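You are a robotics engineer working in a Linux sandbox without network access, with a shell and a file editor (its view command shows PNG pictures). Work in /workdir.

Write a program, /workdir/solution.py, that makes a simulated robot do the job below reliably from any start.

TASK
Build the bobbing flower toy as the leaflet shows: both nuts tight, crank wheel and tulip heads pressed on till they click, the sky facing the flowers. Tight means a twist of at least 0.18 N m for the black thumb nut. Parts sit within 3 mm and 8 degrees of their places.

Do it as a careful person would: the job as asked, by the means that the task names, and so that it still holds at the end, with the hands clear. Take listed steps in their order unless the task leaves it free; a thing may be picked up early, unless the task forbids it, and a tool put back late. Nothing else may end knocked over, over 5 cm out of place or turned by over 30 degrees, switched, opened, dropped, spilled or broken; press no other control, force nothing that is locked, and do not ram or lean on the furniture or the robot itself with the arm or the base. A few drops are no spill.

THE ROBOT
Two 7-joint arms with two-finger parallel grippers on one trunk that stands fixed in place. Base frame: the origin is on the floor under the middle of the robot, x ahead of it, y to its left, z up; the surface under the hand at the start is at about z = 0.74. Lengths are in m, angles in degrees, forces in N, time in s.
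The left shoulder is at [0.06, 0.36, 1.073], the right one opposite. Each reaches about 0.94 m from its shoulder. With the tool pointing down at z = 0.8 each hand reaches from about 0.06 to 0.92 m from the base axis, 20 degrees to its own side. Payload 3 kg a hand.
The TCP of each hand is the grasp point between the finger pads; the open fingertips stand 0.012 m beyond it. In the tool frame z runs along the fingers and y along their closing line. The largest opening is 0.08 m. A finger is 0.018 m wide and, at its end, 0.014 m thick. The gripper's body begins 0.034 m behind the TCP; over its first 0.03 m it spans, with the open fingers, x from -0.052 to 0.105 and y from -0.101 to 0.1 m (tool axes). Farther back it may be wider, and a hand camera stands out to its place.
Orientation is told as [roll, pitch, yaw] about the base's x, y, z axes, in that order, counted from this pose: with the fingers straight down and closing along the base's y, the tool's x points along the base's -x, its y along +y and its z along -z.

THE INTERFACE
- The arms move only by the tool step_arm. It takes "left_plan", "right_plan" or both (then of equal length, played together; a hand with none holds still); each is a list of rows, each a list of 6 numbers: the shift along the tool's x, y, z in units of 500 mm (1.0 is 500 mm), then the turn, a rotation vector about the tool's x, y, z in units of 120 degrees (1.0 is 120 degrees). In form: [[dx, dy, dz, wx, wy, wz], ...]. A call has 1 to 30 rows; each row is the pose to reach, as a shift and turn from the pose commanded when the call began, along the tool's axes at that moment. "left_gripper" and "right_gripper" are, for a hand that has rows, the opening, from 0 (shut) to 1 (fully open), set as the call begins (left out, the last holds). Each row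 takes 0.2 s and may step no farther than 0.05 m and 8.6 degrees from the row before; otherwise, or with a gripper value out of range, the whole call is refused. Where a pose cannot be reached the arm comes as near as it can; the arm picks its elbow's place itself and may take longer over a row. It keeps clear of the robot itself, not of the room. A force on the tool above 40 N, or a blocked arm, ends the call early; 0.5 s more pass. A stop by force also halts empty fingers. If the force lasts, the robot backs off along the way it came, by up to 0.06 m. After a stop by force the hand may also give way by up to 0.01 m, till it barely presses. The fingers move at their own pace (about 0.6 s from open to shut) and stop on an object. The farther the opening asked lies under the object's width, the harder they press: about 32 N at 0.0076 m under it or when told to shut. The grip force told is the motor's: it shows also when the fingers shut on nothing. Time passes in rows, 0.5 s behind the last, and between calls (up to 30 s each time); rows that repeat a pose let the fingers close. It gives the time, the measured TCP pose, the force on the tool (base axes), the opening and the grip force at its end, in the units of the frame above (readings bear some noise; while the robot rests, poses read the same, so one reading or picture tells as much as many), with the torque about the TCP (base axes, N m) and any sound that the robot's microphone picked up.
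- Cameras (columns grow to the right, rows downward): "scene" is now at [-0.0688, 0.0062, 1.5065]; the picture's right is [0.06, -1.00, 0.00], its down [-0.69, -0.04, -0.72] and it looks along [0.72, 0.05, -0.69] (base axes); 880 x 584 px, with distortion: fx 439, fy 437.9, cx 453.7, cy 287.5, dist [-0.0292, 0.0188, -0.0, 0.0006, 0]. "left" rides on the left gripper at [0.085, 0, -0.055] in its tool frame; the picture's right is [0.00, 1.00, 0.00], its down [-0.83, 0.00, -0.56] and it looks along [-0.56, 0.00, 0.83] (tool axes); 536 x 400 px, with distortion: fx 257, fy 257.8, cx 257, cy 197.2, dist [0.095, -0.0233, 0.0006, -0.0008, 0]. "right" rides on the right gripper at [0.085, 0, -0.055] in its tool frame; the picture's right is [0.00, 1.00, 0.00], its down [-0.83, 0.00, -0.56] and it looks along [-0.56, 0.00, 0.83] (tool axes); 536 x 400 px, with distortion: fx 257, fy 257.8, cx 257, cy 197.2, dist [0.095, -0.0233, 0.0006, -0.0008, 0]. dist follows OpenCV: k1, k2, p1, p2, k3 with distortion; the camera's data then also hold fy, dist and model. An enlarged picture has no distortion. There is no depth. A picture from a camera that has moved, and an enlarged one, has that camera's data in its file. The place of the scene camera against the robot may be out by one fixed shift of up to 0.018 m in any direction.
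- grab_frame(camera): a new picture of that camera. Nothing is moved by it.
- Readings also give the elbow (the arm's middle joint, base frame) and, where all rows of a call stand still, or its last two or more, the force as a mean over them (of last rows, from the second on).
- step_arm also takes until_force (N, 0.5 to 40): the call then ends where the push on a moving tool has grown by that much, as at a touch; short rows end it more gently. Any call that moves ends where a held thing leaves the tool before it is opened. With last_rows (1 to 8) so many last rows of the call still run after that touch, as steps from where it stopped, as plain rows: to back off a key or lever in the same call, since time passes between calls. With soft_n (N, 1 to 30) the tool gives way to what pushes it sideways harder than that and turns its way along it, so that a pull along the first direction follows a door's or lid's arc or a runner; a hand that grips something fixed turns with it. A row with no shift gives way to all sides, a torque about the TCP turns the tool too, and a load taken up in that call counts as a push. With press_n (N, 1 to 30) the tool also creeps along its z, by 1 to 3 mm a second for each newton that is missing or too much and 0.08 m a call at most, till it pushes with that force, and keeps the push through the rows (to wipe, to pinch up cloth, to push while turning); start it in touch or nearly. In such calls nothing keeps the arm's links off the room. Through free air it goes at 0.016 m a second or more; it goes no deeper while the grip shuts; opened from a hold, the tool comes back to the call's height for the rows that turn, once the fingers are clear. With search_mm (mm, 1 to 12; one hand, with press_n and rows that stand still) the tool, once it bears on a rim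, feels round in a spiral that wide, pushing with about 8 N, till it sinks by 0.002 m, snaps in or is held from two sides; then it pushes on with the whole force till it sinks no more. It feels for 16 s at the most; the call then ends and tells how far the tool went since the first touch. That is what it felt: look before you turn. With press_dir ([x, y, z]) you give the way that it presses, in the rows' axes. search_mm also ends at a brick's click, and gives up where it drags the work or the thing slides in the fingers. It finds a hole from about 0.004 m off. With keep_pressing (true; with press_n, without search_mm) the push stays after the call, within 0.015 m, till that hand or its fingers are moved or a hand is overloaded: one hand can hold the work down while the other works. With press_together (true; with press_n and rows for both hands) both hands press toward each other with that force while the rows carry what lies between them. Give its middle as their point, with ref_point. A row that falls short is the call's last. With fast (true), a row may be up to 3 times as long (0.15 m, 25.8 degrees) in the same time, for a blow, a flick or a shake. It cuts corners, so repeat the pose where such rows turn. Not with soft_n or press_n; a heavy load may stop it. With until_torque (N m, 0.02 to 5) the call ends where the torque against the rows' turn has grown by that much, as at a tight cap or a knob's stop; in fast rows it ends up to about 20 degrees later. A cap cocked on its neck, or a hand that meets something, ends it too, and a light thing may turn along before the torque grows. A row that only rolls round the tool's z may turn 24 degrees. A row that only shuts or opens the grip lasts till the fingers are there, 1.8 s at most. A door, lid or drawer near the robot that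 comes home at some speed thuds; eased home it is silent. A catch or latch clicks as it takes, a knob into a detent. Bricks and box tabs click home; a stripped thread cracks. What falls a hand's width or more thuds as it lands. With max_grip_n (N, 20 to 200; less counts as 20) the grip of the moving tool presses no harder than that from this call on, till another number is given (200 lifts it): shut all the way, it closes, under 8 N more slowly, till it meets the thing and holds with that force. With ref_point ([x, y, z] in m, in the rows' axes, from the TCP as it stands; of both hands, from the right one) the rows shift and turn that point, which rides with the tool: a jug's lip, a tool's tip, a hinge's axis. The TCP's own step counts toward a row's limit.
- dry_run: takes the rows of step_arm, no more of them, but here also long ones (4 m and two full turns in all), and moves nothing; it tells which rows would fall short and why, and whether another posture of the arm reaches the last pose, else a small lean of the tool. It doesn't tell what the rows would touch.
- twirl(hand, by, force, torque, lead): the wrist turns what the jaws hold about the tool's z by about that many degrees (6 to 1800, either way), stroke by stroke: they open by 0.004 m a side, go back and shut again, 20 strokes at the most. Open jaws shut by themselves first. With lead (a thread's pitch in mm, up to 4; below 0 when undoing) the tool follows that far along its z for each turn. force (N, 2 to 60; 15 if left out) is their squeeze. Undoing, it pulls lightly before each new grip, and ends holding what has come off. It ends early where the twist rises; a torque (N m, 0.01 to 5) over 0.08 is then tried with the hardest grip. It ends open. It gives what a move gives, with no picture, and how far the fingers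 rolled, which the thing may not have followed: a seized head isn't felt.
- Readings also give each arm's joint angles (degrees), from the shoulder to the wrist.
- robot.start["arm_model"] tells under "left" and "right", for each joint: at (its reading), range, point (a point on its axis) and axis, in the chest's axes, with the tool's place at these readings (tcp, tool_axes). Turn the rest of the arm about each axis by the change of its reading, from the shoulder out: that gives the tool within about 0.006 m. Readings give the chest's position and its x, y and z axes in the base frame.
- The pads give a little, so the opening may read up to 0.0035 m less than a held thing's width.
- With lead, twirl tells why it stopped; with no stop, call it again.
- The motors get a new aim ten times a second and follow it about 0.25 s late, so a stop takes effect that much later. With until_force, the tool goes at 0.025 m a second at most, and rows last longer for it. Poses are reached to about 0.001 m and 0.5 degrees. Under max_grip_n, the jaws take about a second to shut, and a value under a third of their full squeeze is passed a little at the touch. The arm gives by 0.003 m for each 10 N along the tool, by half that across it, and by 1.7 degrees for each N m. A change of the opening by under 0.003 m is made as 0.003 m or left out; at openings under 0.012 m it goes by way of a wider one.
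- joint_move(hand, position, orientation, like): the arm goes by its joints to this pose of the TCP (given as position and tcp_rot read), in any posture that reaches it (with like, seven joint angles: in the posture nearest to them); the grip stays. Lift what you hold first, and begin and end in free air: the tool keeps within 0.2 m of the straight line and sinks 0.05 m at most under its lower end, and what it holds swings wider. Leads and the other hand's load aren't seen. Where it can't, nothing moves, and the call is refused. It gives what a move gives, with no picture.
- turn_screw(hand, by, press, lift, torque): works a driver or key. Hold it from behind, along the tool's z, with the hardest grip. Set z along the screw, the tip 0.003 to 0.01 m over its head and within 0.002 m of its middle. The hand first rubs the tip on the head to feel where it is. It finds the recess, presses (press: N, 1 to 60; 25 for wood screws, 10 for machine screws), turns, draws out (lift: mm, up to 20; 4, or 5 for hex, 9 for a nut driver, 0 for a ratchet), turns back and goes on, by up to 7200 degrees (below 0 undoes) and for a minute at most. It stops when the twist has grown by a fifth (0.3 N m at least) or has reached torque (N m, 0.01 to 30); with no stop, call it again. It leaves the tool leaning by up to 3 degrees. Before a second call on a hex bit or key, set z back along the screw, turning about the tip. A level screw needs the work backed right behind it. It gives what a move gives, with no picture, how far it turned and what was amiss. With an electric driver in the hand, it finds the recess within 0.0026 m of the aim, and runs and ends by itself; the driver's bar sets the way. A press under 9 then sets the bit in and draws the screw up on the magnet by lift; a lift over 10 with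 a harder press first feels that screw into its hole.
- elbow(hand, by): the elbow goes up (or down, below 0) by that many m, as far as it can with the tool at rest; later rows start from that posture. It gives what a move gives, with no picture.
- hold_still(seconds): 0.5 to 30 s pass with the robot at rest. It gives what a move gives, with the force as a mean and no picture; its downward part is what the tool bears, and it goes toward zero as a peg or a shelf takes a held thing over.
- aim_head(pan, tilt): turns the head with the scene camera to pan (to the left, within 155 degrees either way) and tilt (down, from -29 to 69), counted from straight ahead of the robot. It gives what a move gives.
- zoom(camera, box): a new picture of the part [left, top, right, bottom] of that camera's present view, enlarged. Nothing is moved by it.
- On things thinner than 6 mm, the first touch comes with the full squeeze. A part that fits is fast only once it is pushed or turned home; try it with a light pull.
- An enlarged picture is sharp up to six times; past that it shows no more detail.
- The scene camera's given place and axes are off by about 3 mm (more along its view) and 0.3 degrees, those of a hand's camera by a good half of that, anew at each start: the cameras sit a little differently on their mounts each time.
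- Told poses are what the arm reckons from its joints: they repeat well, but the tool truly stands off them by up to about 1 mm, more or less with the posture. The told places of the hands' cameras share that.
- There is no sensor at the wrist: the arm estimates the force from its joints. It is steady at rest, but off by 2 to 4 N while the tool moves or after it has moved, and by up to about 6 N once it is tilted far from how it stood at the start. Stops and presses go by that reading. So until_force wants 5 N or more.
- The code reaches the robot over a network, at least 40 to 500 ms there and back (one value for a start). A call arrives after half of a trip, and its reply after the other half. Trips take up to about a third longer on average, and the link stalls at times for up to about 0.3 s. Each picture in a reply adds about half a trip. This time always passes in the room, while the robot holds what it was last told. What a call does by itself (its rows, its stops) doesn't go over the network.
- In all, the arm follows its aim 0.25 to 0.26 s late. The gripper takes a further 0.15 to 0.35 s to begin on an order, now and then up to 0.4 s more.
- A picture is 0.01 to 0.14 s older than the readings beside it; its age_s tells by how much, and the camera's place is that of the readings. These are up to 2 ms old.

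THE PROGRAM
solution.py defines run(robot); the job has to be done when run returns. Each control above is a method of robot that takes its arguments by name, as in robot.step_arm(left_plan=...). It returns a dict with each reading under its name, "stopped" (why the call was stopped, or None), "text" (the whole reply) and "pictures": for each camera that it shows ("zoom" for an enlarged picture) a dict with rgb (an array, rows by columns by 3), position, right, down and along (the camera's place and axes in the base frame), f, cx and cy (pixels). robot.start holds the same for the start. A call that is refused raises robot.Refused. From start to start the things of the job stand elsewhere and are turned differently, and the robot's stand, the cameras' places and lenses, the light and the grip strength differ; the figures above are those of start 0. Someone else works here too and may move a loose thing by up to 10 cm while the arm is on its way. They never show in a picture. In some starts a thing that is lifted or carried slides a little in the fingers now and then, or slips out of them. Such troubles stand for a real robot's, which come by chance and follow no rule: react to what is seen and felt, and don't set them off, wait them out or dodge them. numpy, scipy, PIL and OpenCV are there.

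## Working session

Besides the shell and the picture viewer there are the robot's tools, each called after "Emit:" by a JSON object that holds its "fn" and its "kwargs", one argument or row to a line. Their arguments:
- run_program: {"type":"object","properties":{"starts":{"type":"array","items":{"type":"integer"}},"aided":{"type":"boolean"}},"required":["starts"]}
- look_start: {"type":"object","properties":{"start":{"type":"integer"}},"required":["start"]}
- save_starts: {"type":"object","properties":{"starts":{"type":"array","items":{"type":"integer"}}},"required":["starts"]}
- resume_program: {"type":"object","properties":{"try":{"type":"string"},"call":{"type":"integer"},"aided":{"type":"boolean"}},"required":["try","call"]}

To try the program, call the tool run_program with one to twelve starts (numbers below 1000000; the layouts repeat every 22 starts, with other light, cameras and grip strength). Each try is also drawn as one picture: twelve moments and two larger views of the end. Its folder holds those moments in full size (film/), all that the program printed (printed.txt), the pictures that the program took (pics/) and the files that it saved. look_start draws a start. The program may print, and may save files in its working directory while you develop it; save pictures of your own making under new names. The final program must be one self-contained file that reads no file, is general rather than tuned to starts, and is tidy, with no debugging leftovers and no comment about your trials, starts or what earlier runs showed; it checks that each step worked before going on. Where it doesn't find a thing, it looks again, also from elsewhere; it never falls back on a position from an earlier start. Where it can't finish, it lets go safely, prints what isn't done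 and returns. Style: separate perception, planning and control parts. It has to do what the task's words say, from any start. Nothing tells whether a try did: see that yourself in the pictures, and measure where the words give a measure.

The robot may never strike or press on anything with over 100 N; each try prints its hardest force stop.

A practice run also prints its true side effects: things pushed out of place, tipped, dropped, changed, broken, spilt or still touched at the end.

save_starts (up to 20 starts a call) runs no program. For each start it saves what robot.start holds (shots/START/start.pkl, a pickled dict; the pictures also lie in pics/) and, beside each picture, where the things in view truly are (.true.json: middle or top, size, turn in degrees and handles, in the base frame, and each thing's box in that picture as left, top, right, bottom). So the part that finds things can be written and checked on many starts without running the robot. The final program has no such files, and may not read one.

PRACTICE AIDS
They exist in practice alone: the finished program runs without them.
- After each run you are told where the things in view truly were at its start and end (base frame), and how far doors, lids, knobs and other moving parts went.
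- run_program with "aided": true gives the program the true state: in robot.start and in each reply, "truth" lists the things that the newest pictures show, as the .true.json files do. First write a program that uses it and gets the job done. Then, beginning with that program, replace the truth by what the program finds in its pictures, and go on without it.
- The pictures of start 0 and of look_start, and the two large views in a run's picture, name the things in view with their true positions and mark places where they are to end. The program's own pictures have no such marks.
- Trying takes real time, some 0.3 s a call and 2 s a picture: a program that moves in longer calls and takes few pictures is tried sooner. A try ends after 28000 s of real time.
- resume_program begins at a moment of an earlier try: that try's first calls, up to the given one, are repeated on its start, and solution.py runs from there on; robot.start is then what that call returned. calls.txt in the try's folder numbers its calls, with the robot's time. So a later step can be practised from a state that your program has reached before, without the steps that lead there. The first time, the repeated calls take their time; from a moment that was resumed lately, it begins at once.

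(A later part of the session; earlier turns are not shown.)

```bash
cd /workdir && cat src/50_planning.py
```

```text
# ======================================================================================================
# Planning
# ======================================================================================================

DOWN = np.diag([-1.0, 1.0, -1.0, 1.0])
HANDS = ("left", "right")
SHOULDERS = {"left": np.array([0.06, 0.36, 1.073]), "right": np.array([0.06, -0.36, 1.073])}
MIDDLE_ROLL = {"left": -45.0, "right": 45.0}
WRIST_BACK, WRIST_OFFSET, LONGEST_STRETCH, WIDEST_ROLL = 0.207, 0.088, 0.708, 150.0
EYE = np.array([0.085, 0.0, -0.055])
EYE_AXES = np.array([[0.0, 1.0, 0.0], [-0.8261, 0.0, -0.5635], [-0.5635, 0.0, 0.8261]])
WIDE_OPEN = 0.08
LEAST_GAP, STANDOFF = 0.0015, 0.035


def tool_pose(position, yaw=0.0, lean=0.0):
    """The tool turned by yaw from straight down, with its fingers leaning out toward that heading."""
    return shift(position) @ turn(Z, yaw) @ turn(Y, -lean) @ DOWN


def toward_shoulder(side, tools):
    """The way from the last joint's head to the shoulder, in the tools' axes."""
    way = SHOULDERS[side] - tools[..., :3, 3] + WRIST_BACK * tools[..., :3, 2]
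    return np.einsum("...i,...ij->...j", way, tools[..., :3, :3])


def posture(side, tools):
    """How far the arm is stretched (m), its last joint is rolled from mid-range and its wrist is bent (degrees)."""
    x, y, z = np.moveaxis(toward_shoulder(side, tools), -1, 0)
    return (np.hypot(np.hypot(x, y) - WRIST_OFFSET, z), wrap(np.degrees(np.arctan2(y, x)) - MIDDLE_ROLL[side]),
            np.degrees(np.arctan2(np.hypot(x, y), -z)))


def strain(side, tools, widest_roll=WIDEST_ROLL):
    """What it costs the arm to stand at these tool poses; infinite where it can't."""
    stretch, roll, bend = posture(side, tools)
    lean = np.degrees(np.arccos(np.clip(-tools[..., 2, 2], -1, 1)))
    cost = (lean / 40) ** 2 + (np.maximum(stretch - 0.67, 0) / 0.03) ** 2 + (np.maximum(abs(roll) - 100, 0) / 40) ** 2
    able = (0.3 < stretch) & (stretch < LONGEST_STRETCH) & (abs(roll) < widest_roll) & (bend > 22) & (bend < 135)
    return np.where(able & (lean < 80), cost, np.inf)


def within_reach(side, T):
    """The pose drawn toward the shoulder as far as the arm's length asks."""
    for _ in range(3):
        excess = max(posture(side, T)[0] - LONGEST_STRETCH + 0.001, 0)
        T = shift(unit((SHOULDERS[side] - at(T)) * (1, 1, 0)) * excess) @ T
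    return T


def arm_rods(side, T):
    """The wrist and the forearm as rods: (one end, other end, radius)."""
    offset = T[:3, :3] @ unit(toward_shoulder(side, T) * (1, 1, 0))
    wrist = at(T) - WRIST_BACK * T[:3, 2] + WRIST_OFFSET * offset
    axle = 0.05 * np.cross(T[:3, 2], offset)
    return [(wrist - axle, wrist + axle, 0.056), (wrist, wrist + 0.3 * unit(SHOULDERS[side] + 0.15 * Z - wrist), 0.058)]


def finger_boxes(opening):
    one = FINGER_BOXES + (0, opening / 2, 0)
    return np.vstack([one, np.sort(one * (1, -1, 1), axis=1)])


def lowest(boxes, poses):
    """The height over the table of the boxes' lowest corner, at each pose."""
    up = poses[..., 2, :3]
    return (up @ boxes.mean(axis=1).T - abs(up) @ (boxes[:, 1] - boxes[:, 0]).T / 2).min(axis=-1) + poses[..., 2, 3] - TABLE


def arm_cloud(side, T, berth=0.02):
    """Points on a skin that lies at some distance around an arm."""
    parts = [apply(T, grid(*[steps(a - berth, b + berth, 0.016) for a, b in box.T]))
             for box in np.vstack([HAND_BOXES, finger_boxes(WIDE_OPEN)[[0, 5]]])]
    ball = unit(grid(*[(-1, -0.4, 0.4, 1)] * 3))
    parts += [a + s * (b - a) + (radius + berth) * ball for a, b, radius in arm_rods(side, T) for s in steps(0, 1, 0.1)]
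    return np.vstack(parts)


class Space:
    """What an arm has to keep clear of, as points."""

    FAR = 0.03

    def __init__(self, clouds):
        points = np.vstack(clouds)
        self.points = points[np.argsort(points[:, 2])].astype(np.float32)
        self.heights = self.points[:, 2].copy()

    def above(self, z):
        return self.points[np.searchsorted(self.heights, np.float32(z - self.FAR)):]

    def gap(self, boxes, T):
        """The distance between the points and the boxes at that pose, up to FAR."""
        to_local, boxes = inverse(T).astype(np.float32), boxes.astype(np.float32)
        local = to_local[:3, :3] @ self.above(TABLE + lowest(boxes, T)).T + to_local[:3, 3:]
        for axis in (2, 0, 1):
            low, high = boxes[:, 0, axis].min() - self.FAR, boxes[:, 1, axis].max() + self.FAR
            local = local[:, (local[axis] > low) & (local[axis] < high)]
        outside = np.maximum(np.maximum(boxes[:, 0, :, None] - local, local - boxes[:, 1, :, None]), 0)
        return float(np.sqrt((outside ** 2).sum(axis=1).min(initial=self.FAR ** 2)))

    def body_gap(self, side, T):
        """The same for hand, wrist and forearm, with the table counted in."""
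        gap = min(self.gap(HAND_BOXES, T), lowest(HAND_BOXES, T))
        for a, b, radius in arm_rods(side, T):
            bottom = min(a[2], b[2]) - radius
            points = self.above(bottom) - a
            beside = points - np.outer(np.clip(points @ (b - a) / ((b - a) @ (b - a)), 0, 1), b - a)
            gap = min(gap, np.sqrt((beside ** 2).sum(axis=1).min(initial=1)) - radius, bottom - TABLE)
        return gap

    def hand_gap(self, side, T, opening, load=None):
        held = self.gap(load.shape.boxes, T @ load.local) if load else self.FAR
        return min(self.body_gap(side, T), self.gap(finger_boxes(opening), T), held)


def tightness(gap):
    return np.inf if gap < LEAST_GAP else (max(0.008 - gap, 0) / 0.004) ** 2


# ---- Paths

def swing_and_yaw(T):
    swing = turn_onto(-Z, T[:3, 2])
    return turn_vector(swing), heading((inverse(swing) @ T @ DOWN)[:3, 0])


def righted(T, share):
    """The tool with that share of its lean taken back."""
    swing = swing_and_yaw(T)[0]
    return turn_about(at(T), turn(swing, -share * norm(swing))) @ T


def glide(side, start, goal, step, step_turn=7.5):
    """Poses along a straight line to the goal, yawing the way round that the wrist's range allows."""
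    (swing0, yaw0), (swing1, yaw1) = swing_and_yaw(start), swing_and_yaw(goal)
    swept = wrap(heading(at(goal) - SHOULDERS[side]) - heading(at(start) - SHOULDERS[side]))
    about = posture(side, goal)[1] - posture(side, start)[1] + swept
    yawed = about + wrap(yaw1 - yaw0 - about)
    count = int(np.ceil(max(norm(at(goal) - at(start)) / step, (abs(yawed) + norm(swing1 - swing0)) / step_turn, 1)))
    poses = []
    for s in np.arange(1, count + 1) / count:
        swing = swing0 + s * (swing1 - swing0)
        poses.append(shift(at(start) + s * (at(goal) - at(start))) @ turn(swing, norm(swing))
                     @ turn(Z, yaw0 + s * yawed) @ DOWN)
    return poses


def way_out(side, start, space, opening, load):
    """Where a hand at close quarters best backs off to, in a straight line."""
    def room(way):
        gaps = [space.hand_gap(side, shift(way * length) @ start, opening, load) for length in steps(0.01, 0.05, 0.01)]
        return np.mean(gaps) + min(gaps) - 0.002 * way @ start[:3, 2]

    ways = [way for way in unit(grid((-1, 0, 1), (-1, 0, 1), (0.2, 1, 3))) if np.isfinite(strain(side, shift(way * 0.05) @ start))]
    return shift(0.05 * max(ways, key=room, default=-start[:3, 2])) @ start


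def route(side, start, goal, space, opening, load=None):
    """A low, clear way to the goal in three stretches: up, across and down. None if there is none."""
    def gap(T):
        return space.hand_gap(side, T, opening, load)

    def stretch(a, b):
        return [within_reach(side, T) for T in glide(side, a, b, 0.03)]

    def narrowest(poses, needed):
        least = Space.FAR
        for T in poses:
            least = min(least, gap(T))
            if least < needed:
                break
        return least

    best, best_gap = None, 0.004
    least_up, least_down = (min(0.7 * gap(T), 0.008) for T in (start, goal))
    for righting, back, rise in itertools.product((0, 0.5), (0, 0.06, 0.15), (0, 0.025, 0.05, 0.08, 0.12, 0.16, 0.21, 0.27)):
        top = max(start[2, 3], goal[2, 3]) + rise
        first, last = (within_reach(side, shift(-back, 0, top - T[2, 3]) @ righted(T, righting)) for T in (start, goal))
        up, across, down = stretch(start, first), stretch(first, last), stretch(last, goal)
        if top > 1.25 or np.isinf(strain(side, np.array(across), WIDEST_ROLL + 10)).any():
            continue
        width = narrowest(across, best_gap)
        if width > best_gap and narrowest(up, least_up) >= least_up and narrowest(down, least_down) >= least_down:
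            best, best_gap = (up, across, down), width
            if width > 0.02:
                break
    return best


# ---- Grips

class Station:
    """A pose of a part, and the straight way and its length by which the part leaves or comes to it.

    Square: the fingers have to point along that way. Short: how far the part has yet to drop from there.
    Spares: by how much the open fingers may stand wider than the part."""

    def __init__(self, pose, way=Z, length=0.015, cost=0.0, square=False, short=0.0, spares=(0.022, 0.013, 0.007)):
        self.pose, self.way, self.length, self.cost = pose, way, length, cost
        self.square, self.short, self.spares = square, short, spares


def first_station(thing):
    """Where a thing is taken. The sky leans back in its rack, and the closing fingers tip it forward."""
    if thing.kind is SKY and thing.root.kind is RACKS[2][0]:
        righted = thing.parent.pose @ SKY_RIGHTED
        return Station(righted, righted[:3, 2], 0.03, spares=(0.06,))
    raised = apply(thing.pose, thing.shape.cloud)[:, 2].min() > TABLE + 0.004
    return Station(thing.pose, length=0.05 if thing.root.kind is BASE else 0.035 if raised else 0.015)


class Grip:
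    """How one hand stands at a part at a station, how wide it opens there and how it backs away when empty."""

    def __init__(self, side, tool, width, station, space, own):
        self.side, self.tool, self.width, self.station = side, tool, width, station
        self.opening, self.back, self.cost = None, None, np.inf
        carried = [shift(station.way * station.length * part) @ tool for part in (0.33, 0.67, 1)]
        body = min(space.body_gap(side, tool), own.gap(HAND_BOXES, tool))
        if body < LEAST_GAP or np.isinf(strain(side, carried[-1])):
            return
        fingers = {}
        for spare in station.spares:
            opening = min(width + spare, WIDE_OPEN)
            boxes = finger_boxes(opening)
            if lowest(boxes, tool) > 0.001:
                fingers[opening] = min(space.gap(boxes, tool), own.gap(boxes, tool) + 0.001)
        if not fingers or max(fingers.values()) < LEAST_GAP:
            return
        self.opening = max(fingers, key=fingers.get)
        gap = min(body, fingers[self.opening], *(space.hand_gap(side, T, width) for T in carried))
        for way in (-tool[:3, 2], unit(Z - tool[:3, 2]), Z):
            poses = [shift(way * length) @ tool for length in (0.012, 0.025, 0.04, 0.055)]
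            if gap >= LEAST_GAP and np.isfinite(strain(side, poses[-1])):
                cost = tightness(min(gap, *(min(space.hand_gap(side, T, self.opening), own.gap(HAND_BOXES, T),
                                                own.gap(finger_boxes(self.opening), T) + 0.001) for T in poses)))
                if cost < self.cost - 0.2:
                    self.cost, self.back = cost, way * 0.055
                if cost < tightness(gap) + 0.2:
                    break


def grasps(holds, shy=(0,)):
    """Tool poses in a part's frame all round each hold's closing line, with their widths and costs.

    The fingers may stay short of a hold by the lengths in shy (mm), and so take a low part with their very tips."""
    poses, widths, costs = [], [], []
    for (point, line, width, cost, *only), short in itertools.product(holds, shy):
        way = only[0] if only else np.cross(unit(np.cross(line, Z if abs(line[2]) < 0.9 else X)), line)
        frame = at_mm(*point)
        frame[:3, :3] = np.column_stack([np.cross(line, way), line, way])
        around = [frame @ T @ flip @ at_mm(0, 0, -short) for T in spins(Y, 360 if only else 15) for flip in spins(Z, 180)]
        poses, widths, costs = poses + around, widths + [width * MM] * len(around), costs + [cost + short / 4] * len(around)
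    return np.array(poses), np.array(widths), np.array(costs, float)


def plan_carries(kind, start, goals, stops, space, count, holding=None, hands=HANDS, shy=(0,)):
    """The cheapest chain of so many carries from the start to one of the goals, as pairs of grips; or None.

    Between two carries the part rests at one of the stops. A part that is in a hand already comes with
    holding: (side, tool pose in the part's frame, width). Clearances are checked only for the chain in the lead."""
    if count > 1 and not stops:
        return None
    poses, widths, costs = grasps(kind.holds, shy)
    if holding:
        poses, widths, costs = np.vstack([poses, [holding[1]]]), np.append(widths, holding[2]), np.append(costs, 0)
    stations = [start, *goals, *(stops if count > 1 else ())]
    table = np.empty((len(stations), len(HANDS), len(poses), len(kind.twins)), np.float32)
    for index, station in enumerate(stations):
        tools = station.pose @ kind.twins[None] @ poses[:, None]
        able = (lowest(finger_boxes(0.02), tools) > 0.001) & (lowest(HAND_BOXES, tools) > LEAST_GAP)
        if station.square:
            able &= -tools[..., :3, 2] @ station.way > np.cos(np.radians(5))
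        for hand, side in enumerate(HANDS):
            table[index, hand] = np.where(able & (side in hands), strain(side, tools), np.inf) + costs[:, None] / 2 + station.cost
    grips = {}
    if holding:
        table[0], table[1:, 1 - HANDS.index(holding[0]), -1] = np.inf, np.inf
        table[0, HANDS.index(holding[0]), -1, 0] = 0
        grips[0, HANDS.index(holding[0]), len(poses) - 1, 0] = None
    cheapest = table.min(axis=-1).reshape(len(stations), -1)
    ends = np.arange(1, 1 + len(goals))
    layers = [np.array([0])] + [np.arange(1 + len(goals), len(stations))] * (count - 1) + [ends]
    own = {}
    for _ in range(1500):
        chain = cheapest_chain(cheapest, layers)
        if chain is None:
            return None
        entries = [(index, *divmod(column, len(poses))) for index, column in chain]
        entries = [(*entry, int(table[entry].argmin())) for entry in entries]
        unchecked = [entry for entry in entries if entry not in grips]
        if not unchecked:
            return [(grips[a], grips[b]) for a, b in zip(entries[::2], entries[1::2])]
        for index, hand, grasp, twin in unchecked:
            station = stations[index]
            if index not in own:
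                own[index] = Space([apply(station.pose, kind.shape.cloud)])
            grip = Grip(HANDS[hand], station.pose @ kind.twins[twin] @ poses[grasp], widths[grasp], station, space, own[index])
            grips[index, hand, grasp, twin] = grip
            table[index, hand, grasp, twin] += grip.cost
            cheapest[index, hand * len(poses) + grasp] = table[index, hand, grasp].min()
    return None


def cheapest_chain(costs, layers):
    """Through one station of each layer, keeping a grasp (column) from each to the next: [(station, column), ...]."""
    total, trail = np.zeros(1), []
    for here, there in zip(layers, layers[1:]):
        taken = total[:, None] + costs[here]
        brought = taken.min(axis=0) + costs[there]
        trail.append((here[taken.argmin(axis=0)], there, brought.argmin(axis=1)))
        total = brought.min(axis=1)
    if not np.isfinite(total).any():
        return None
    station, chain = layers[-1][total.argmin()], []
    for origins, there, columns in reversed(trail):
        column = int(columns[np.flatnonzero(there == station)[0]])
        chain = [(int(origins[column]), column), (int(station), column)] + chain
        station = origins[column]
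    return chain


def standoff(grip, load, space):
    """The tool pose at which a load waits before it goes to its station: straight out, or else back toward the arm."""
    near = shift(grip.station.way * grip.station.length) @ grip.tool
    return max((within_reach(grip.side, shift(STANDOFF * unit(way)) @ near) for way in (grip.station.way, grip.back)),
               key=lambda T: min(space.hand_gap(grip.side, T, grip.width, load), 0.01))


def free_spots(radius, space, count=2):
    """The handiest free spots of the table, with what it costs to use them."""
    spots = grid(steps(0.56, 0.76, 0.02), steps(-0.4, 0.4, 0.02))
    room = cKDTree(space.points[space.heights < TABLE + 0.2][::3, :2]).query(spots)[0] - radius
    costs = (np.maximum(0.05 - room, 0) / 0.025) ** 2 + np.hypot(spots[:, 0] - 0.58, spots[:, 1]) * 6
    costs[(room < 0.006) | (spots[:, 0] - radius < 0.51)] = np.inf
    for _ in range(count):
        k = costs.argmin()
        if np.isfinite(costs[k]):
            yield spots[k], costs[k] / 2
            costs[np.linalg.norm(spots - spots[k], axis=1) < 0.1] = np.inf


def resting_places(kind, space):
    """Stations where a part can be put down to be taken anew."""
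    return [Station(shift(*spot, 0) @ turn(Z, yaw) @ T, cost=cost) for spot, cost in free_spots(kind.shape.radius, space)
            for T, period in kind.rests[:kind.steady] for yaw in range(0, period, 45)]


def lowering_places(load, space):
    """Stations where a load just touches the table, however it lies in the fingers; the less it has to topple the better."""
    stations = []
    for (spot, cost), yaw, lean in itertools.product(free_spots(load.shape.radius, space), range(0, 360, 45), steps(-75, 75, 7.5)):
        tool = tool_pose((0, 0, TABLE), yaw, lean)
        rise = 0.002 - min(lowest(finger_boxes(WIDE_OPEN), tool), apply(tool @ load.local, load.shape.cloud)[:, 2].min() - TABLE)
        middle = apply(tool @ load.local, load.shape.middle)
        stations.append(Station(shift(*(spot - middle[:2]), rise) @ tool @ load.local, cost=cost + (middle[2] + rise - TABLE) / 0.002))
    return stations


# ---- Sliding things within reach

def nudged(T, ahead, aside, yaw):
    """Poses on the table within these ranges of a pose: along x, along y, and turned either way."""
    return np.array([shift(x, y, 0) @ turn_about(at(T), turn(Z, angle)) @ T
                     for x, y, angle in grid(steps(*ahead, 0.005), steps(*aside, 0.01), steps(-yaw, yaw, 3))])


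def room_around(shape, T, spots):
    """How far the nearest of the spots lies outside a thing's footprint; below 0 if one lies within."""
    outside = abs((spots - T[:2, 3]) @ T[:2, :2]) - shape.boxes[0, 1, :2]
    return (np.linalg.norm(np.maximum(outside, 0), axis=1) + np.minimum(outside.max(axis=1), 0)).min()


def shadow(points, height, step):
    return np.unique(np.round(points[points[:, 2] < TABLE + height, :2] / step), axis=0) * step


def effort(side, tools):
    """The strain at these tool poses, going on smoothly where they are out of reach."""
    return np.minimum(strain(side, tools), 12) + (np.maximum(posture(side, tools)[0] - 0.675, 0) / 0.012) ** 2


def roomy_pose(shape, start, poses, costs, space, nudge=0.0, extra=lambda k: 0):
    """The cheapest of the poses to which a thing can slide, nudging nothing farther than given.

    Room around it counts too, and so does an extra cost that is worked out only for the poses in the lead."""
    taken = shadow(space.points, 0.1, 0.003)

    def room(T):
        return room_around(shape, T, taken) + nudge

    best, least, needed = start, np.inf, min(room(start) - 0.001, 0.006)
    for k in np.argsort(costs):
        if costs[k] >= least:
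            break
        cost = costs[k] + (max(0.015 - room(poses[k]), 0) / 0.006) ** 2
        if cost < least and all(room(between(start, poses[k], share)) > needed for share in steps(0.2, 1, 0.2)):
            best, least = min((best, least), (poses[k], cost + extra(k)), key=lambda option: option[1])
    return best


def building_site(base, space):
    """A free pose for the toy at which each hand reaches its stud from straight above, with room for the crank."""
    poses = nudged(base, (-0.12, 0.02), (-0.06, 0.06), 24)
    costs = np.linalg.norm(poses[:, :2, 3] - base[:2, 3], axis=1) * 5 + (poses[:, 0, 0] / 0.25) ** 2
    for side, stud in zip(HANDS, STUDS):
        costs += (np.maximum(posture(side, poses @ at_mm(*stud, 135) @ DOWN)[0] - 0.66, 0) / 0.012) ** 2
    room = cKDTree(shadow(space.points, 0.1, 0.003)).query((poses @ at_mm(150, 0, 0))[:, :2, 3])[0]
    return roomy_pose(BASE.shape, base, poses, costs + (np.maximum(0.05 - room, 0) / 0.03) ** 2, space)


def giving_way(rack, home, space):
    """A pose for a rack, hardly off its home, that leaves the most room behind it."""
    poses = nudged(home, (-0.04, 0), (-0.01, 0.01), 15)
    costs = np.array([apply(T, rack.shape.corners)[:, 0].max() / 0.004 + abs(T[1, 3] - home[1, 3]) / 0.01 for T in poses])
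    return roomy_pose(rack.shape, rack.pose, poses, costs, space)


def away_from(root, thing, space):
    """A pose near by for the toy or a rack that leaves the fingers room round a thing beside it."""
    poses = nudged(root.pose if root.kind is BASE else root.home, (-0.03, 0.03), (-0.03, 0.03), 9)
    spots = shadow(apply(thing.pose, thing.shape.cloud), 0.1, 0.004)
    costs = np.array([max(0.035 - room_around(root.shape, T, spots), 0) / 0.003 + norm(at(T) - at(root.pose)) / 0.02
                      for T in poses])
    return roomy_pose(root.shape, root.pose, poses, costs, space)


def carrying_efforts(side, kind, starts, slot, toy, sites):
    """The tool poses in the toy's frame that put a part in a slot, and the effort for each start, site and such pose."""
    tools, widths, costs = grasps(kind.holds)
    tools, costs = (kind.twins[:, None] @ tools).reshape(-1, 4, 4), np.tile(costs, len(kind.twins))
    space, raised = Space([toy]), shift(0, 0, 0.003) @ slot
    costs += [tightness(min(space.gap(HAND_BOXES, T), space.gap(finger_boxes(widths[0] + 0.007), T))) if T[2, 2] < -0.3
              else np.inf for T in raised @ tools]
    tools, costs = tools[costs < 8], costs[costs < 8]
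    at_start = effort(side, np.reshape(starts, (-1, 1, 1, 4, 4)) @ kind.twins[:, None] @ tools).min(axis=1)
    return raised @ tools, at_start[:, None] + effort(side, (sites @ raised)[:, None] @ tools) + costs


def swung_in(rack, base, toy, space):
    """Where the sky's rack gets when it is pulled by the fence's left end till the left hand reaches the sky."""
    angles = steps(0, 24, 1.5)
    poses = np.array([rack.pose @ turn_about((0.11, 0, 0), turn(Z, angle)) for angle in angles])
    handy_site = shift(base[0, 3], 0.05, TABLE) @ turn(Z, -90)
    costs = carrying_efforts("left", SKY, poses @ SKY_RIGHTED, SKY_SLOT, toy, handy_site[None])[1].min(axis=(1, 2))
    costs += angles / 10 + 1.5 * (angles > 0)
    costs[[norm(at(T) - at(rack.home)) > 0.045 or norm(turn_vector(inverse(rack.home) @ T)) > 25 for T in poses]] = np.inf
    return roomy_pose(rack.shape, rack.pose, poses, costs, space, 0.022)


def finishing_site(side, kind, start, slot, base, toy, space):
    """A free pose for the toy at which a hand can take a part at its start and reach its slot with the same grasp."""
    poses = nudged(base, (-0.04, 0.03), (-0.14, 0.14), 15)
    costs = 5 * np.linalg.norm(poses[:, :3, 3] - at(base), axis=1) + (poses[:, 0, 0] / 0.25) ** 2
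    tools, (efforts,) = carrying_efforts(side, kind, start, slot, toy, poses)
    if kind is FENCE:
        needed = shadow(arm_cloud(side, start @ grasps([picket_hold(1, 27, 45)])[0][0], 0), 0.16, 0.012)
        costs += [(max(-room_around(BASE.shape, T, needed), 0) / 0.012) ** 2 for T in poses]

    def crowding(k):
        return min(efforts[k, g] + min(tightness(space.body_gap(side, poses[k] @ tools[g]) - 0.003), 15)
                   for g in np.argsort(efforts[k])[:5]) - efforts[k].min()

    return roomy_pose(BASE.shape, base, poses, costs + efforts.min(axis=1), space, extra=crowding)


# ---- Points of view

def visible_outline(eye, scope, shapes, others):
    """For each of the placed shapes, how many of its outline's points within a scope (centre, radius) the eye sees."""
    target, radius = scope
    along = unit(target - eye)
    right = unit(np.cross(along, Z))
    camera = Camera(eye, [right, np.cross(along, right), along], 40 * norm(target - eye) / radius, (40, 40), (80, 80))
    return [len(Outline(camera, *placed, [p for p in shapes if p is not placed] + others, 400).points) for placed in shapes]


def view_worth(eye, scope, first_eye, shapes, others):
    """What a second picture from that eye adds to one from the first."""
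    crossing = np.sin(np.radians(angle_between(scope[0] - eye, scope[0] - first_eye)))
    return crossing * np.prod(np.minimum(visible_outline(eye, scope, shapes, others), 80) / 80) ** (1 / len(shapes))


def looking(target, yaw, dip, distance):
    """The tool pose at which a hand's camera looks at the target with that heading and dip."""
    T = tool_pose((0, 0, 0), yaw, 36 - dip)
    return shift(target - distance * apply(turn(Z, yaw) @ turn(Y, dip), X) - apply(T, EYE)) @ T


def lookouts(side, scope, first_eye, shapes, others, space):
    """Clear tool poses from which a hand's camera sees the scope well, the best first, with their worth."""
    (target, radius), options = scope, []
    for yaw, dip, distance in grid(range(-165, 180, 15), (18, 30, 45), 1.25 * radius + np.array([0.21, 0.28, 0.36])):
        T = looking(target, yaw, dip, distance)
        crossing = np.sin(np.radians(angle_between(target - apply(T, EYE), target - first_eye)))
        options.append((crossing, (1.2 - distance) / (1 + 0.2 * float(strain(side, T))), T))
    found = []
    for crossing, ease, T in sorted(options, key=lambda option: -option[0] * option[1]):
        if len(found) == 24 or crossing * ease <= max([0] + [worth for worth, _ in found]):
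            break
        if space.hand_gap(side, T, WIDE_OPEN) > 0.02:
            found.append((ease * view_worth(apply(T, EYE), scope, first_eye, shapes, others), T))
    return sorted(found, key=lambda option: -option[0])
```

```bash
cd /workdir && sed -n 1,330p src/70_job.py
```

```text
# ======================================================================================================
# The job
# ======================================================================================================

PARKED = {"left": tool_pose((0.40, 0.55, 1.0), -25), "right": tool_pose((0.40, -0.55, 1.0), 25)}
PARKED_JOINTS = [-22, -25, -8, 152, -4, 53, -51]
HOVER = 0.005
TOY_PLAY = (3, 3, 0.7, 0.2, 0.2, 1)


def ball(centre, radius):
    return centre + radius * np.vstack([np.eye(3), -np.eye(3)])


def corners_of(things, margin=0.008):
    return np.vstack([ball(corner, margin) for thing in things for corner in apply(thing.pose, thing.shape.corners)])


class Handler:
    """Finds things, takes them, carries them and puts them down."""

    def __init__(self, robot):
        self.rig, self.world = Rig(robot), World()
        self.arms, self.upset = self.rig.arms, False

    # ---- Getting about

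    def space(self, arm=None, without=()):
        loads = [each.load for each in self.arms.values() if each is arm]
        return Space(self.world.clouds([*without, *loads]) + ([arm_cloud(arm.other.side, arm.other.pose)] if arm else []))

    def travel(self, arm, goal, opening=None, tolerance=0.012):
        """Takes a hand to a pose by a clear way."""
        around = self.space(arm), opening or arm.opening, arm.load
        stretches = route(arm.side, arm.pose, goal, *around)
        if stretches is None and around[0].hand_gap(arm.side, arm.pose, *around[1:]) < 0.02:
            arm.line(way_out(arm.side, arm.pose, around[0], arm.opening, arm.load), 0.005, until_force=12)
            stretches = route(arm.side, arm.pose, goal, *around)
        if stretches is None:
            raise Mishap(f"there is no clear way for the {arm.side} hand")
        poses = [T for stretch in stretches for T in stretch + stretch[-1:]]
        arm.run(poses + poses[-1:] * 2, opening)
        if norm(at(arm.pose) - at(goal)) > tolerance:
            raise Mishap(f"the {arm.side} hand fell short of its goal")

    def park(self, *arms):
        """Takes hands out of the way, and brings their elbows up again, as these wander from move to move."""
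        for arm in arms:
            if norm(at(arm.pose) - at(PARKED[arm.side])) > 0.02:
                self.travel(arm, PARKED[arm.side], None if arm.load else WIDE_OPEN, 0.15)
            for _ in range(3):
                if abs(arm.joints - PARKED_JOINTS).max() > 25 and not arm.unwind(PARKED[arm.side], PARKED_JOINTS):
                    arm.raise_elbow()

    def recover(self):
        """Backs the hands out of wherever they were working, and looks at everything anew."""
        for arm in sorted(self.arms.values(), key=lambda arm: arm.load is None):
            if arm.engaged and arm.load:
                station = arm.engaged.station
                if arm.line(shift(station.way * station.length) @ arm.pose, 0.004, until_force=15):
                    arm.engaged = None
            if arm.engaged:
                self.withdraw(arm)
        self.survey()
        self.upset = False

    # ---- Looking

    def overview(self):
        (x, y), (dx, dy) = WORK_AREA
        return self.rig.look("scene", np.vstack([grid((x - dx, x + dx), (y - dy, y + dy), [TABLE]), (x + dx, y, TABLE + 0.25)]))

    def calibrate_hand(self, arm):
        """Finds how a hand's camera sits, from its own fingers seen against the table."""
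        for x, y in ((0.52, 0.33), (0.48, 0.25), (0.56, 0.4)):
            T = tool_pose((x, y * np.sign(SHOULDERS[arm.side][1]), 1.02), lean=-12)
            arm.run(glide(arm.side, arm.pose, T, 0.04) + [T] * 4, WIDE_OPEN)
            view = self.rig.look(arm.side, apply(arm.pose, grid((-0.02, 0.02), (-0.06, 0.06), [0])))
            error = mount_error(view, arm.fingers)
            if error is not None:
                self.rig.sensors[arm.side].error = error @ arm.pose[:3, :3]
                arm.run(glide(arm.side, arm.pose, PARKED[arm.side], 0.04))
                return
        raise Mishap(f"the {arm.side} camera doesn't show its fingers")

    def calibrate_head(self):
        """Finds how the head's camera sits, from the toy's base as a hand's camera sees it."""
        base, arm = self.world.base, self.arms["right"]
        if not find(self.world, base, [self.overview()]):
            raise Mishap("the base isn't in sight")
        head = self.rig.look("scene", corners_of([base], 0.02), 0.015)
        rough, views = base.pose, []
        for yaw in (0, 70):
            T = shift(base.middle[0], base.middle[1], 1.0) @ turn(Z, yaw) @ shift(-0.14, 0, 0) @ DOWN
            self.travel(arm, within_reach(arm.side, T))
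            views.append(self.rig.look(arm.side, corners_of([base], 0.03)))
        self.park(arm)
        if not track(self.world, base, views, spread=(10, 10, 1, 0.2, 0.2, 10)):
            raise Mishap("the base isn't in sight")
        self.rig.sensors["scene"].error += at(base.pose) - at(rough)
        head.origin = head.origin + at(base.pose) - at(rough)
        fixed = Guess(base.shape, base.pose, base.pose, np.zeros(6))
        fit([fixed], [head])
        self.rig.sensors["scene"].error += fixed.camera_shifts["scene"]

    def survey(self):
        """Brings the place of everything on the table up to date, as the head sees it."""
        self.park(*self.arms.values())
        world, views = self.world, [self.overview()]

        def astray(root):
            in_view = len(Outline(views[0], root.shape, root.pose, world.placed([root])).points) >= 25
            return in_view and not track(world, root, views, far=0.01)

        missing = [thing for thing in world.things if thing.parent is None and (not thing.known or astray(thing))]
        for root in missing:
            if root.kind.holds:
                root.forget()
        for root in missing:
            find(world, root, views)

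    def look_about(self, area):
        """Pictures of an area from above and from several sides, the hands' first."""
        (x, y), half = area
        points, views = grid((x - half[0], x + half[0]), (y - half[1], y + half[1]), (TABLE, TABLE + 0.1)), []
        for side, yaw, dip in (("right", 65, 52), ("right", 140, 68), ("left", -65, 52), ("left", -140, 68)):
            arm = self.arms[side]
            T = within_reach(side, looking(np.array([x, y, TABLE + 0.02]), yaw, dip, 0.42))
            if not arm.other.load and route(side, arm.pose, T, self.space(arm), WIDE_OPEN):
                self.park(arm.other)
                self.travel(arm, T, WIDE_OPEN, 0.05)
                views.append(self.rig.look(side, points, 0.001))
        self.park(*self.arms.values())
        return views + [self.rig.look("scene", points, 0.002)]

    def locate(self, root):
        """Searches the table piece by piece for a thing that the head hasn't found, first where it was last seen."""
        spots = list(grid((0.63, 0.83), (-0.12, 0.12, -0.36, 0.36)))
        if root.last_seen is not None:
            last = np.clip(root.last_seen[:2], (0.6, -0.45), (0.85, 0.45))
            spots = [last] + sorted(spots, key=lambda spot: norm(spot - last))
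        for spot in spots:
            area = (spot, (0.14, 0.14))
            views = self.look_about(area)
            if root.kind.holds and len(views) > 1 and find_fallen(self.world, root, views, area):
                return
            if any(find(self.world, root, [view, *views[:k], *views[k + 1:]], area) for k, view in enumerate(views[:2])):
                return
        raise Mishap(f"the {root.kind.name} can't be found")

    def sight(self, thing, arm):
        """Corrects a standing thing's pose with a hand's camera."""
        world, root = self.world, thing.root
        views = [self.rig.look(arm.side, corners_of([thing], 0.012 if thing is root else 0.025))]
        stem = next((part for part in world.moving_parts() if part.kind in STEMS and thing.rides_on(part)), None)
        if stem:
            track_stem(world, stem, views)
        elif not track(world, root, views, far=0.02):
            raise Mishap(f"the {root.kind.name} isn't where it was")
        if thing not in (root, stem):
            guess = refit(world, thing, views, SEATED if root is world.base else (1, 1, 0.3, 2, 2, 2))
            if not trusted(guess):
                thing.forget()
                raise Mishap(f"the {thing.kind.name} isn't where it was")
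            thing.pose = guess.pose

    def sight_load(self, arm):
        thing = arm.load
        if not track_held(self.world, thing, arm.pose, [self.rig.look(arm.side, corners_of([thing], 0.015))]):
            raise Mishap(f"the {thing.kind.name} can't be made out in the fingers")

    def eyes_on(self, arm, scope, things):
        """The cameras to watch a hand's work with: its own, and the head's or the other hand's, brought to the side."""
        helper, first = arm.other, self.rig.camera(arm.side).origin
        shapes = [(thing.shape, thing.pose) for thing in things]
        others = self.world.placed(things) + arm.links
        by_head = 0.6 * view_worth(self.rig.camera("scene").origin, scope, first, shapes, others + helper.links)
        if not helper.engaged:
            for worth, T in lookouts(helper.side, scope, first, shapes, others, self.space(helper))[:3]:
                if worth > max(by_head, 0.1) and route(helper.side, helper.pose, T, self.space(helper), WIDE_OPEN):
                    self.travel(helper, T, WIDE_OPEN, np.inf)
                    return [arm.side, helper.side]
        return [arm.side, "scene"] if by_head > 0.1 else [arm.side]

    # ---- Taking and letting go

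    def plan(self, thing, goals):
        """The first carry of the shortest chain that brings a thing to one of the goals."""
        arm, space = thing.parent, self.space(without=[thing])
        holding = arm.holding if isinstance(arm, Arm) else None
        stops = resting_places(thing.kind, space)
        for count, shy in ((1, (0,)), (2, (0,)), (1, (3, 6, 9)), (2, (0, 4, 8)), (3, (0, 4, 8))):
            chain = plan_carries(thing.kind, first_station(thing), goals, stops, space, count, holding, shy=shy)
            if chain:
                return chain[0]
        if holding and thing.kind.steady:
            self.lay_down(arm)
        elif thing.parent is None:
            self.give_room(thing)
        raise Mishap(f"no hand can bring the {thing.kind.name} to its place")

    def reach_for(self, thing, grip):
        """Brings the open fingers round a thing."""
        arm, believed = self.arms[grip.side], thing.pose

        def tool():
            return thing.kind.like(thing.pose, believed) @ inverse(believed) @ grip.tool

        if not arm.other.engaged:
            self.park(arm.other)
        if abs(arm.joints[2]) > 45:
            self.park(arm)
        self.travel(arm, shift(grip.back) @ grip.tool, grip.opening)
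        self.sight(thing, arm)
        if norm(at(tool()) - at(grip.tool)) > 0.015:
            raise Mishap(f"the {thing.kind.name} has been moved")
        arm.line(shift(grip.back * 0.8) @ tool(), settle=False)
        arm.engaged = grip
        arrived = arm.line(tool(), until_force=8)
        self.sight(thing, arm)
        if not arrived or norm(at(tool()) - at(arm.pose)) > 0.005:
            raise Mishap(f"the fingers didn't get round the {thing.kind.name}")
        if norm(at(tool()) - at(arm.pose)) > 0.001:
            arm.line(tool(), 0.002, until_force=8)
        return arm

    def pinch(self, thing, grip):
        arm = self.reach_for(thing, grip)
        if not arm.grip(grip.width):
            raise Mishap(f"the fingers didn't close on the {thing.kind.name}")
        return arm

    def take(self, thing, grip):
        arm = self.pinch(thing, grip)
        thing.attach(arm, grip.station.pose if thing.kind is SKY else None)
        arm.load, arm.load_width = thing, arm.opening
        arm.line(shift(grip.station.way * grip.station.length) @ arm.pose, 0.006, settle=False)
        arm.engaged = None

    def withdraw(self, arm, parent=None):
        """Opens the fingers and backs away."""
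        grip, arm.engaged = arm.engaged, None
        if arm.load:
            arm.load.attach(parent)
            arm.load = None
        arm.set_opening(grip.opening)
        arm.line(shift(grip.back) @ arm.pose, 0.008)

    def carry(self, grip):
        """Carries the load till it hangs in front of its station. False if it has slid in the fingers on the way."""
        arm, station = self.arms[grip.side], grip.station
        self.travel(arm, standoff(grip, arm.load, self.space(arm)))
        self.sight_load(arm)
        if self.has_slid(arm.load, grip):
            return False
        arm.engaged = grip
        if not arm.line(shift(station.way * station.length) @ self.tool_for(arm.load, station.pose), until_force=8):
            raise Mishap(f"the {arm.side} hand met something on its way")
        return True

    def tool_for(self, thing, pose):
        """The tool pose that puts a held thing at that pose or at the nearest of its twins."""
        return thing.kind.like(pose, thing.pose) @ inverse(thing.local)

    def has_slid(self, thing, grip):
        change = inverse(grip.tool) @ self.tool_for(thing, grip.station.pose)
        return norm(at(change)) > 0.005 or norm(turn_vector(change)) > 7

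    def bring(self, thing, goals):
        """Fetches a thing, by way of the table where one carry won't do, till it hangs in front of one of the goals."""
        for _ in range(8):
            pick, place = self.plan(thing, goals)
            if pick:
                self.take(thing, pick)
            if self.carry(place):
                if place.station in goals:
                    return thing.parent
                self.put_down(thing.parent)
        raise Mishap(f"the {thing.kind.name} doesn't get to its place")

    def put_down(self, arm):
        thing, pose = arm.load, arm.engaged.station.pose
        arm.line(shift(0, 0, -0.002) @ self.tool_for(thing, pose), 0.0015, until_force=6)
        thing.pose = thing.kind.like(pose, thing.pose)
        self.withdraw(arm)

    def lay_down(self, arm):
        """Gets rid of a load on a free spot of the table, where it will have to be found again."""
        thing, space = arm.load, self.space(without=[arm.load])
        places = lowering_places(thing, space)
        chain = places and plan_carries(thing.kind, first_station(thing), places, (), space, 1, arm.holding)
        if not chain or not self.carry(chain[0][1]):
            raise Mishap(f"the {thing.kind.name} can't be laid down")
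        self.put_down(arm)
        thing.forget()

    # ---- Holding and sliding what stands on the table

    def grips_on(self, root, holds, goal, arm=None):
        """How a hand can hold a thing that stands by itself, where it is and at a goal."""
        whole = Kind(root.kind.name, self.world.group_shape(root), [], holds=holds)
        space = self.space(arm, self.world.group(root))
        chain = plan_carries(whole, Station(root.pose), [Station(goal)], (), space, 1, hands=[arm.side] if arm else HANDS)
        if not chain:
            raise Mishap(f"no hand can get hold of the {root.kind.name}")
        return chain[0]

    def slide(self, root, goal, holds, least=0.03):
        """Moves a thing along the table with all that rides on it."""
        start = root.pose
        if norm(apply(goal, root.shape.corners) - apply(start, root.shape.corners)) < least:
            return
        grip, last = self.grips_on(root, holds, goal)
        arm = self.pinch(root, grip)
        start, held = root.pose, inverse(root.pose) @ arm.pose
        count = 1 + int(max(norm(at(goal) - at(start)) / 0.004, norm(turn_vector(inverse(start) @ goal)) / 1.5))
        arm.run([between(start, goal, min(k / count, 1)) @ held for k in range(1, count + 3)])
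        root.pose, arm.engaged = goal, last
        self.withdraw(arm)
        self.sight(root, arm)

    def give_room(self, thing):
        """Slides the toy or a rack away from a thing that lies too near it to be taken."""
        world, spots = self.world, shadow(apply(thing.pose, thing.shape.cloud), 0.1, 0.004)
        root = min((world.base, *world.racks), key=lambda root: room_around(root.shape, root.pose, spots) if root.known else 1)
        holds = handholds(world, root)
        if holds and room_around(root.shape, root.pose, spots) < 0.03:
            self.slide(root, away_from(root, thing, self.space(without=[thing, *world.group(root)])), holds)
```

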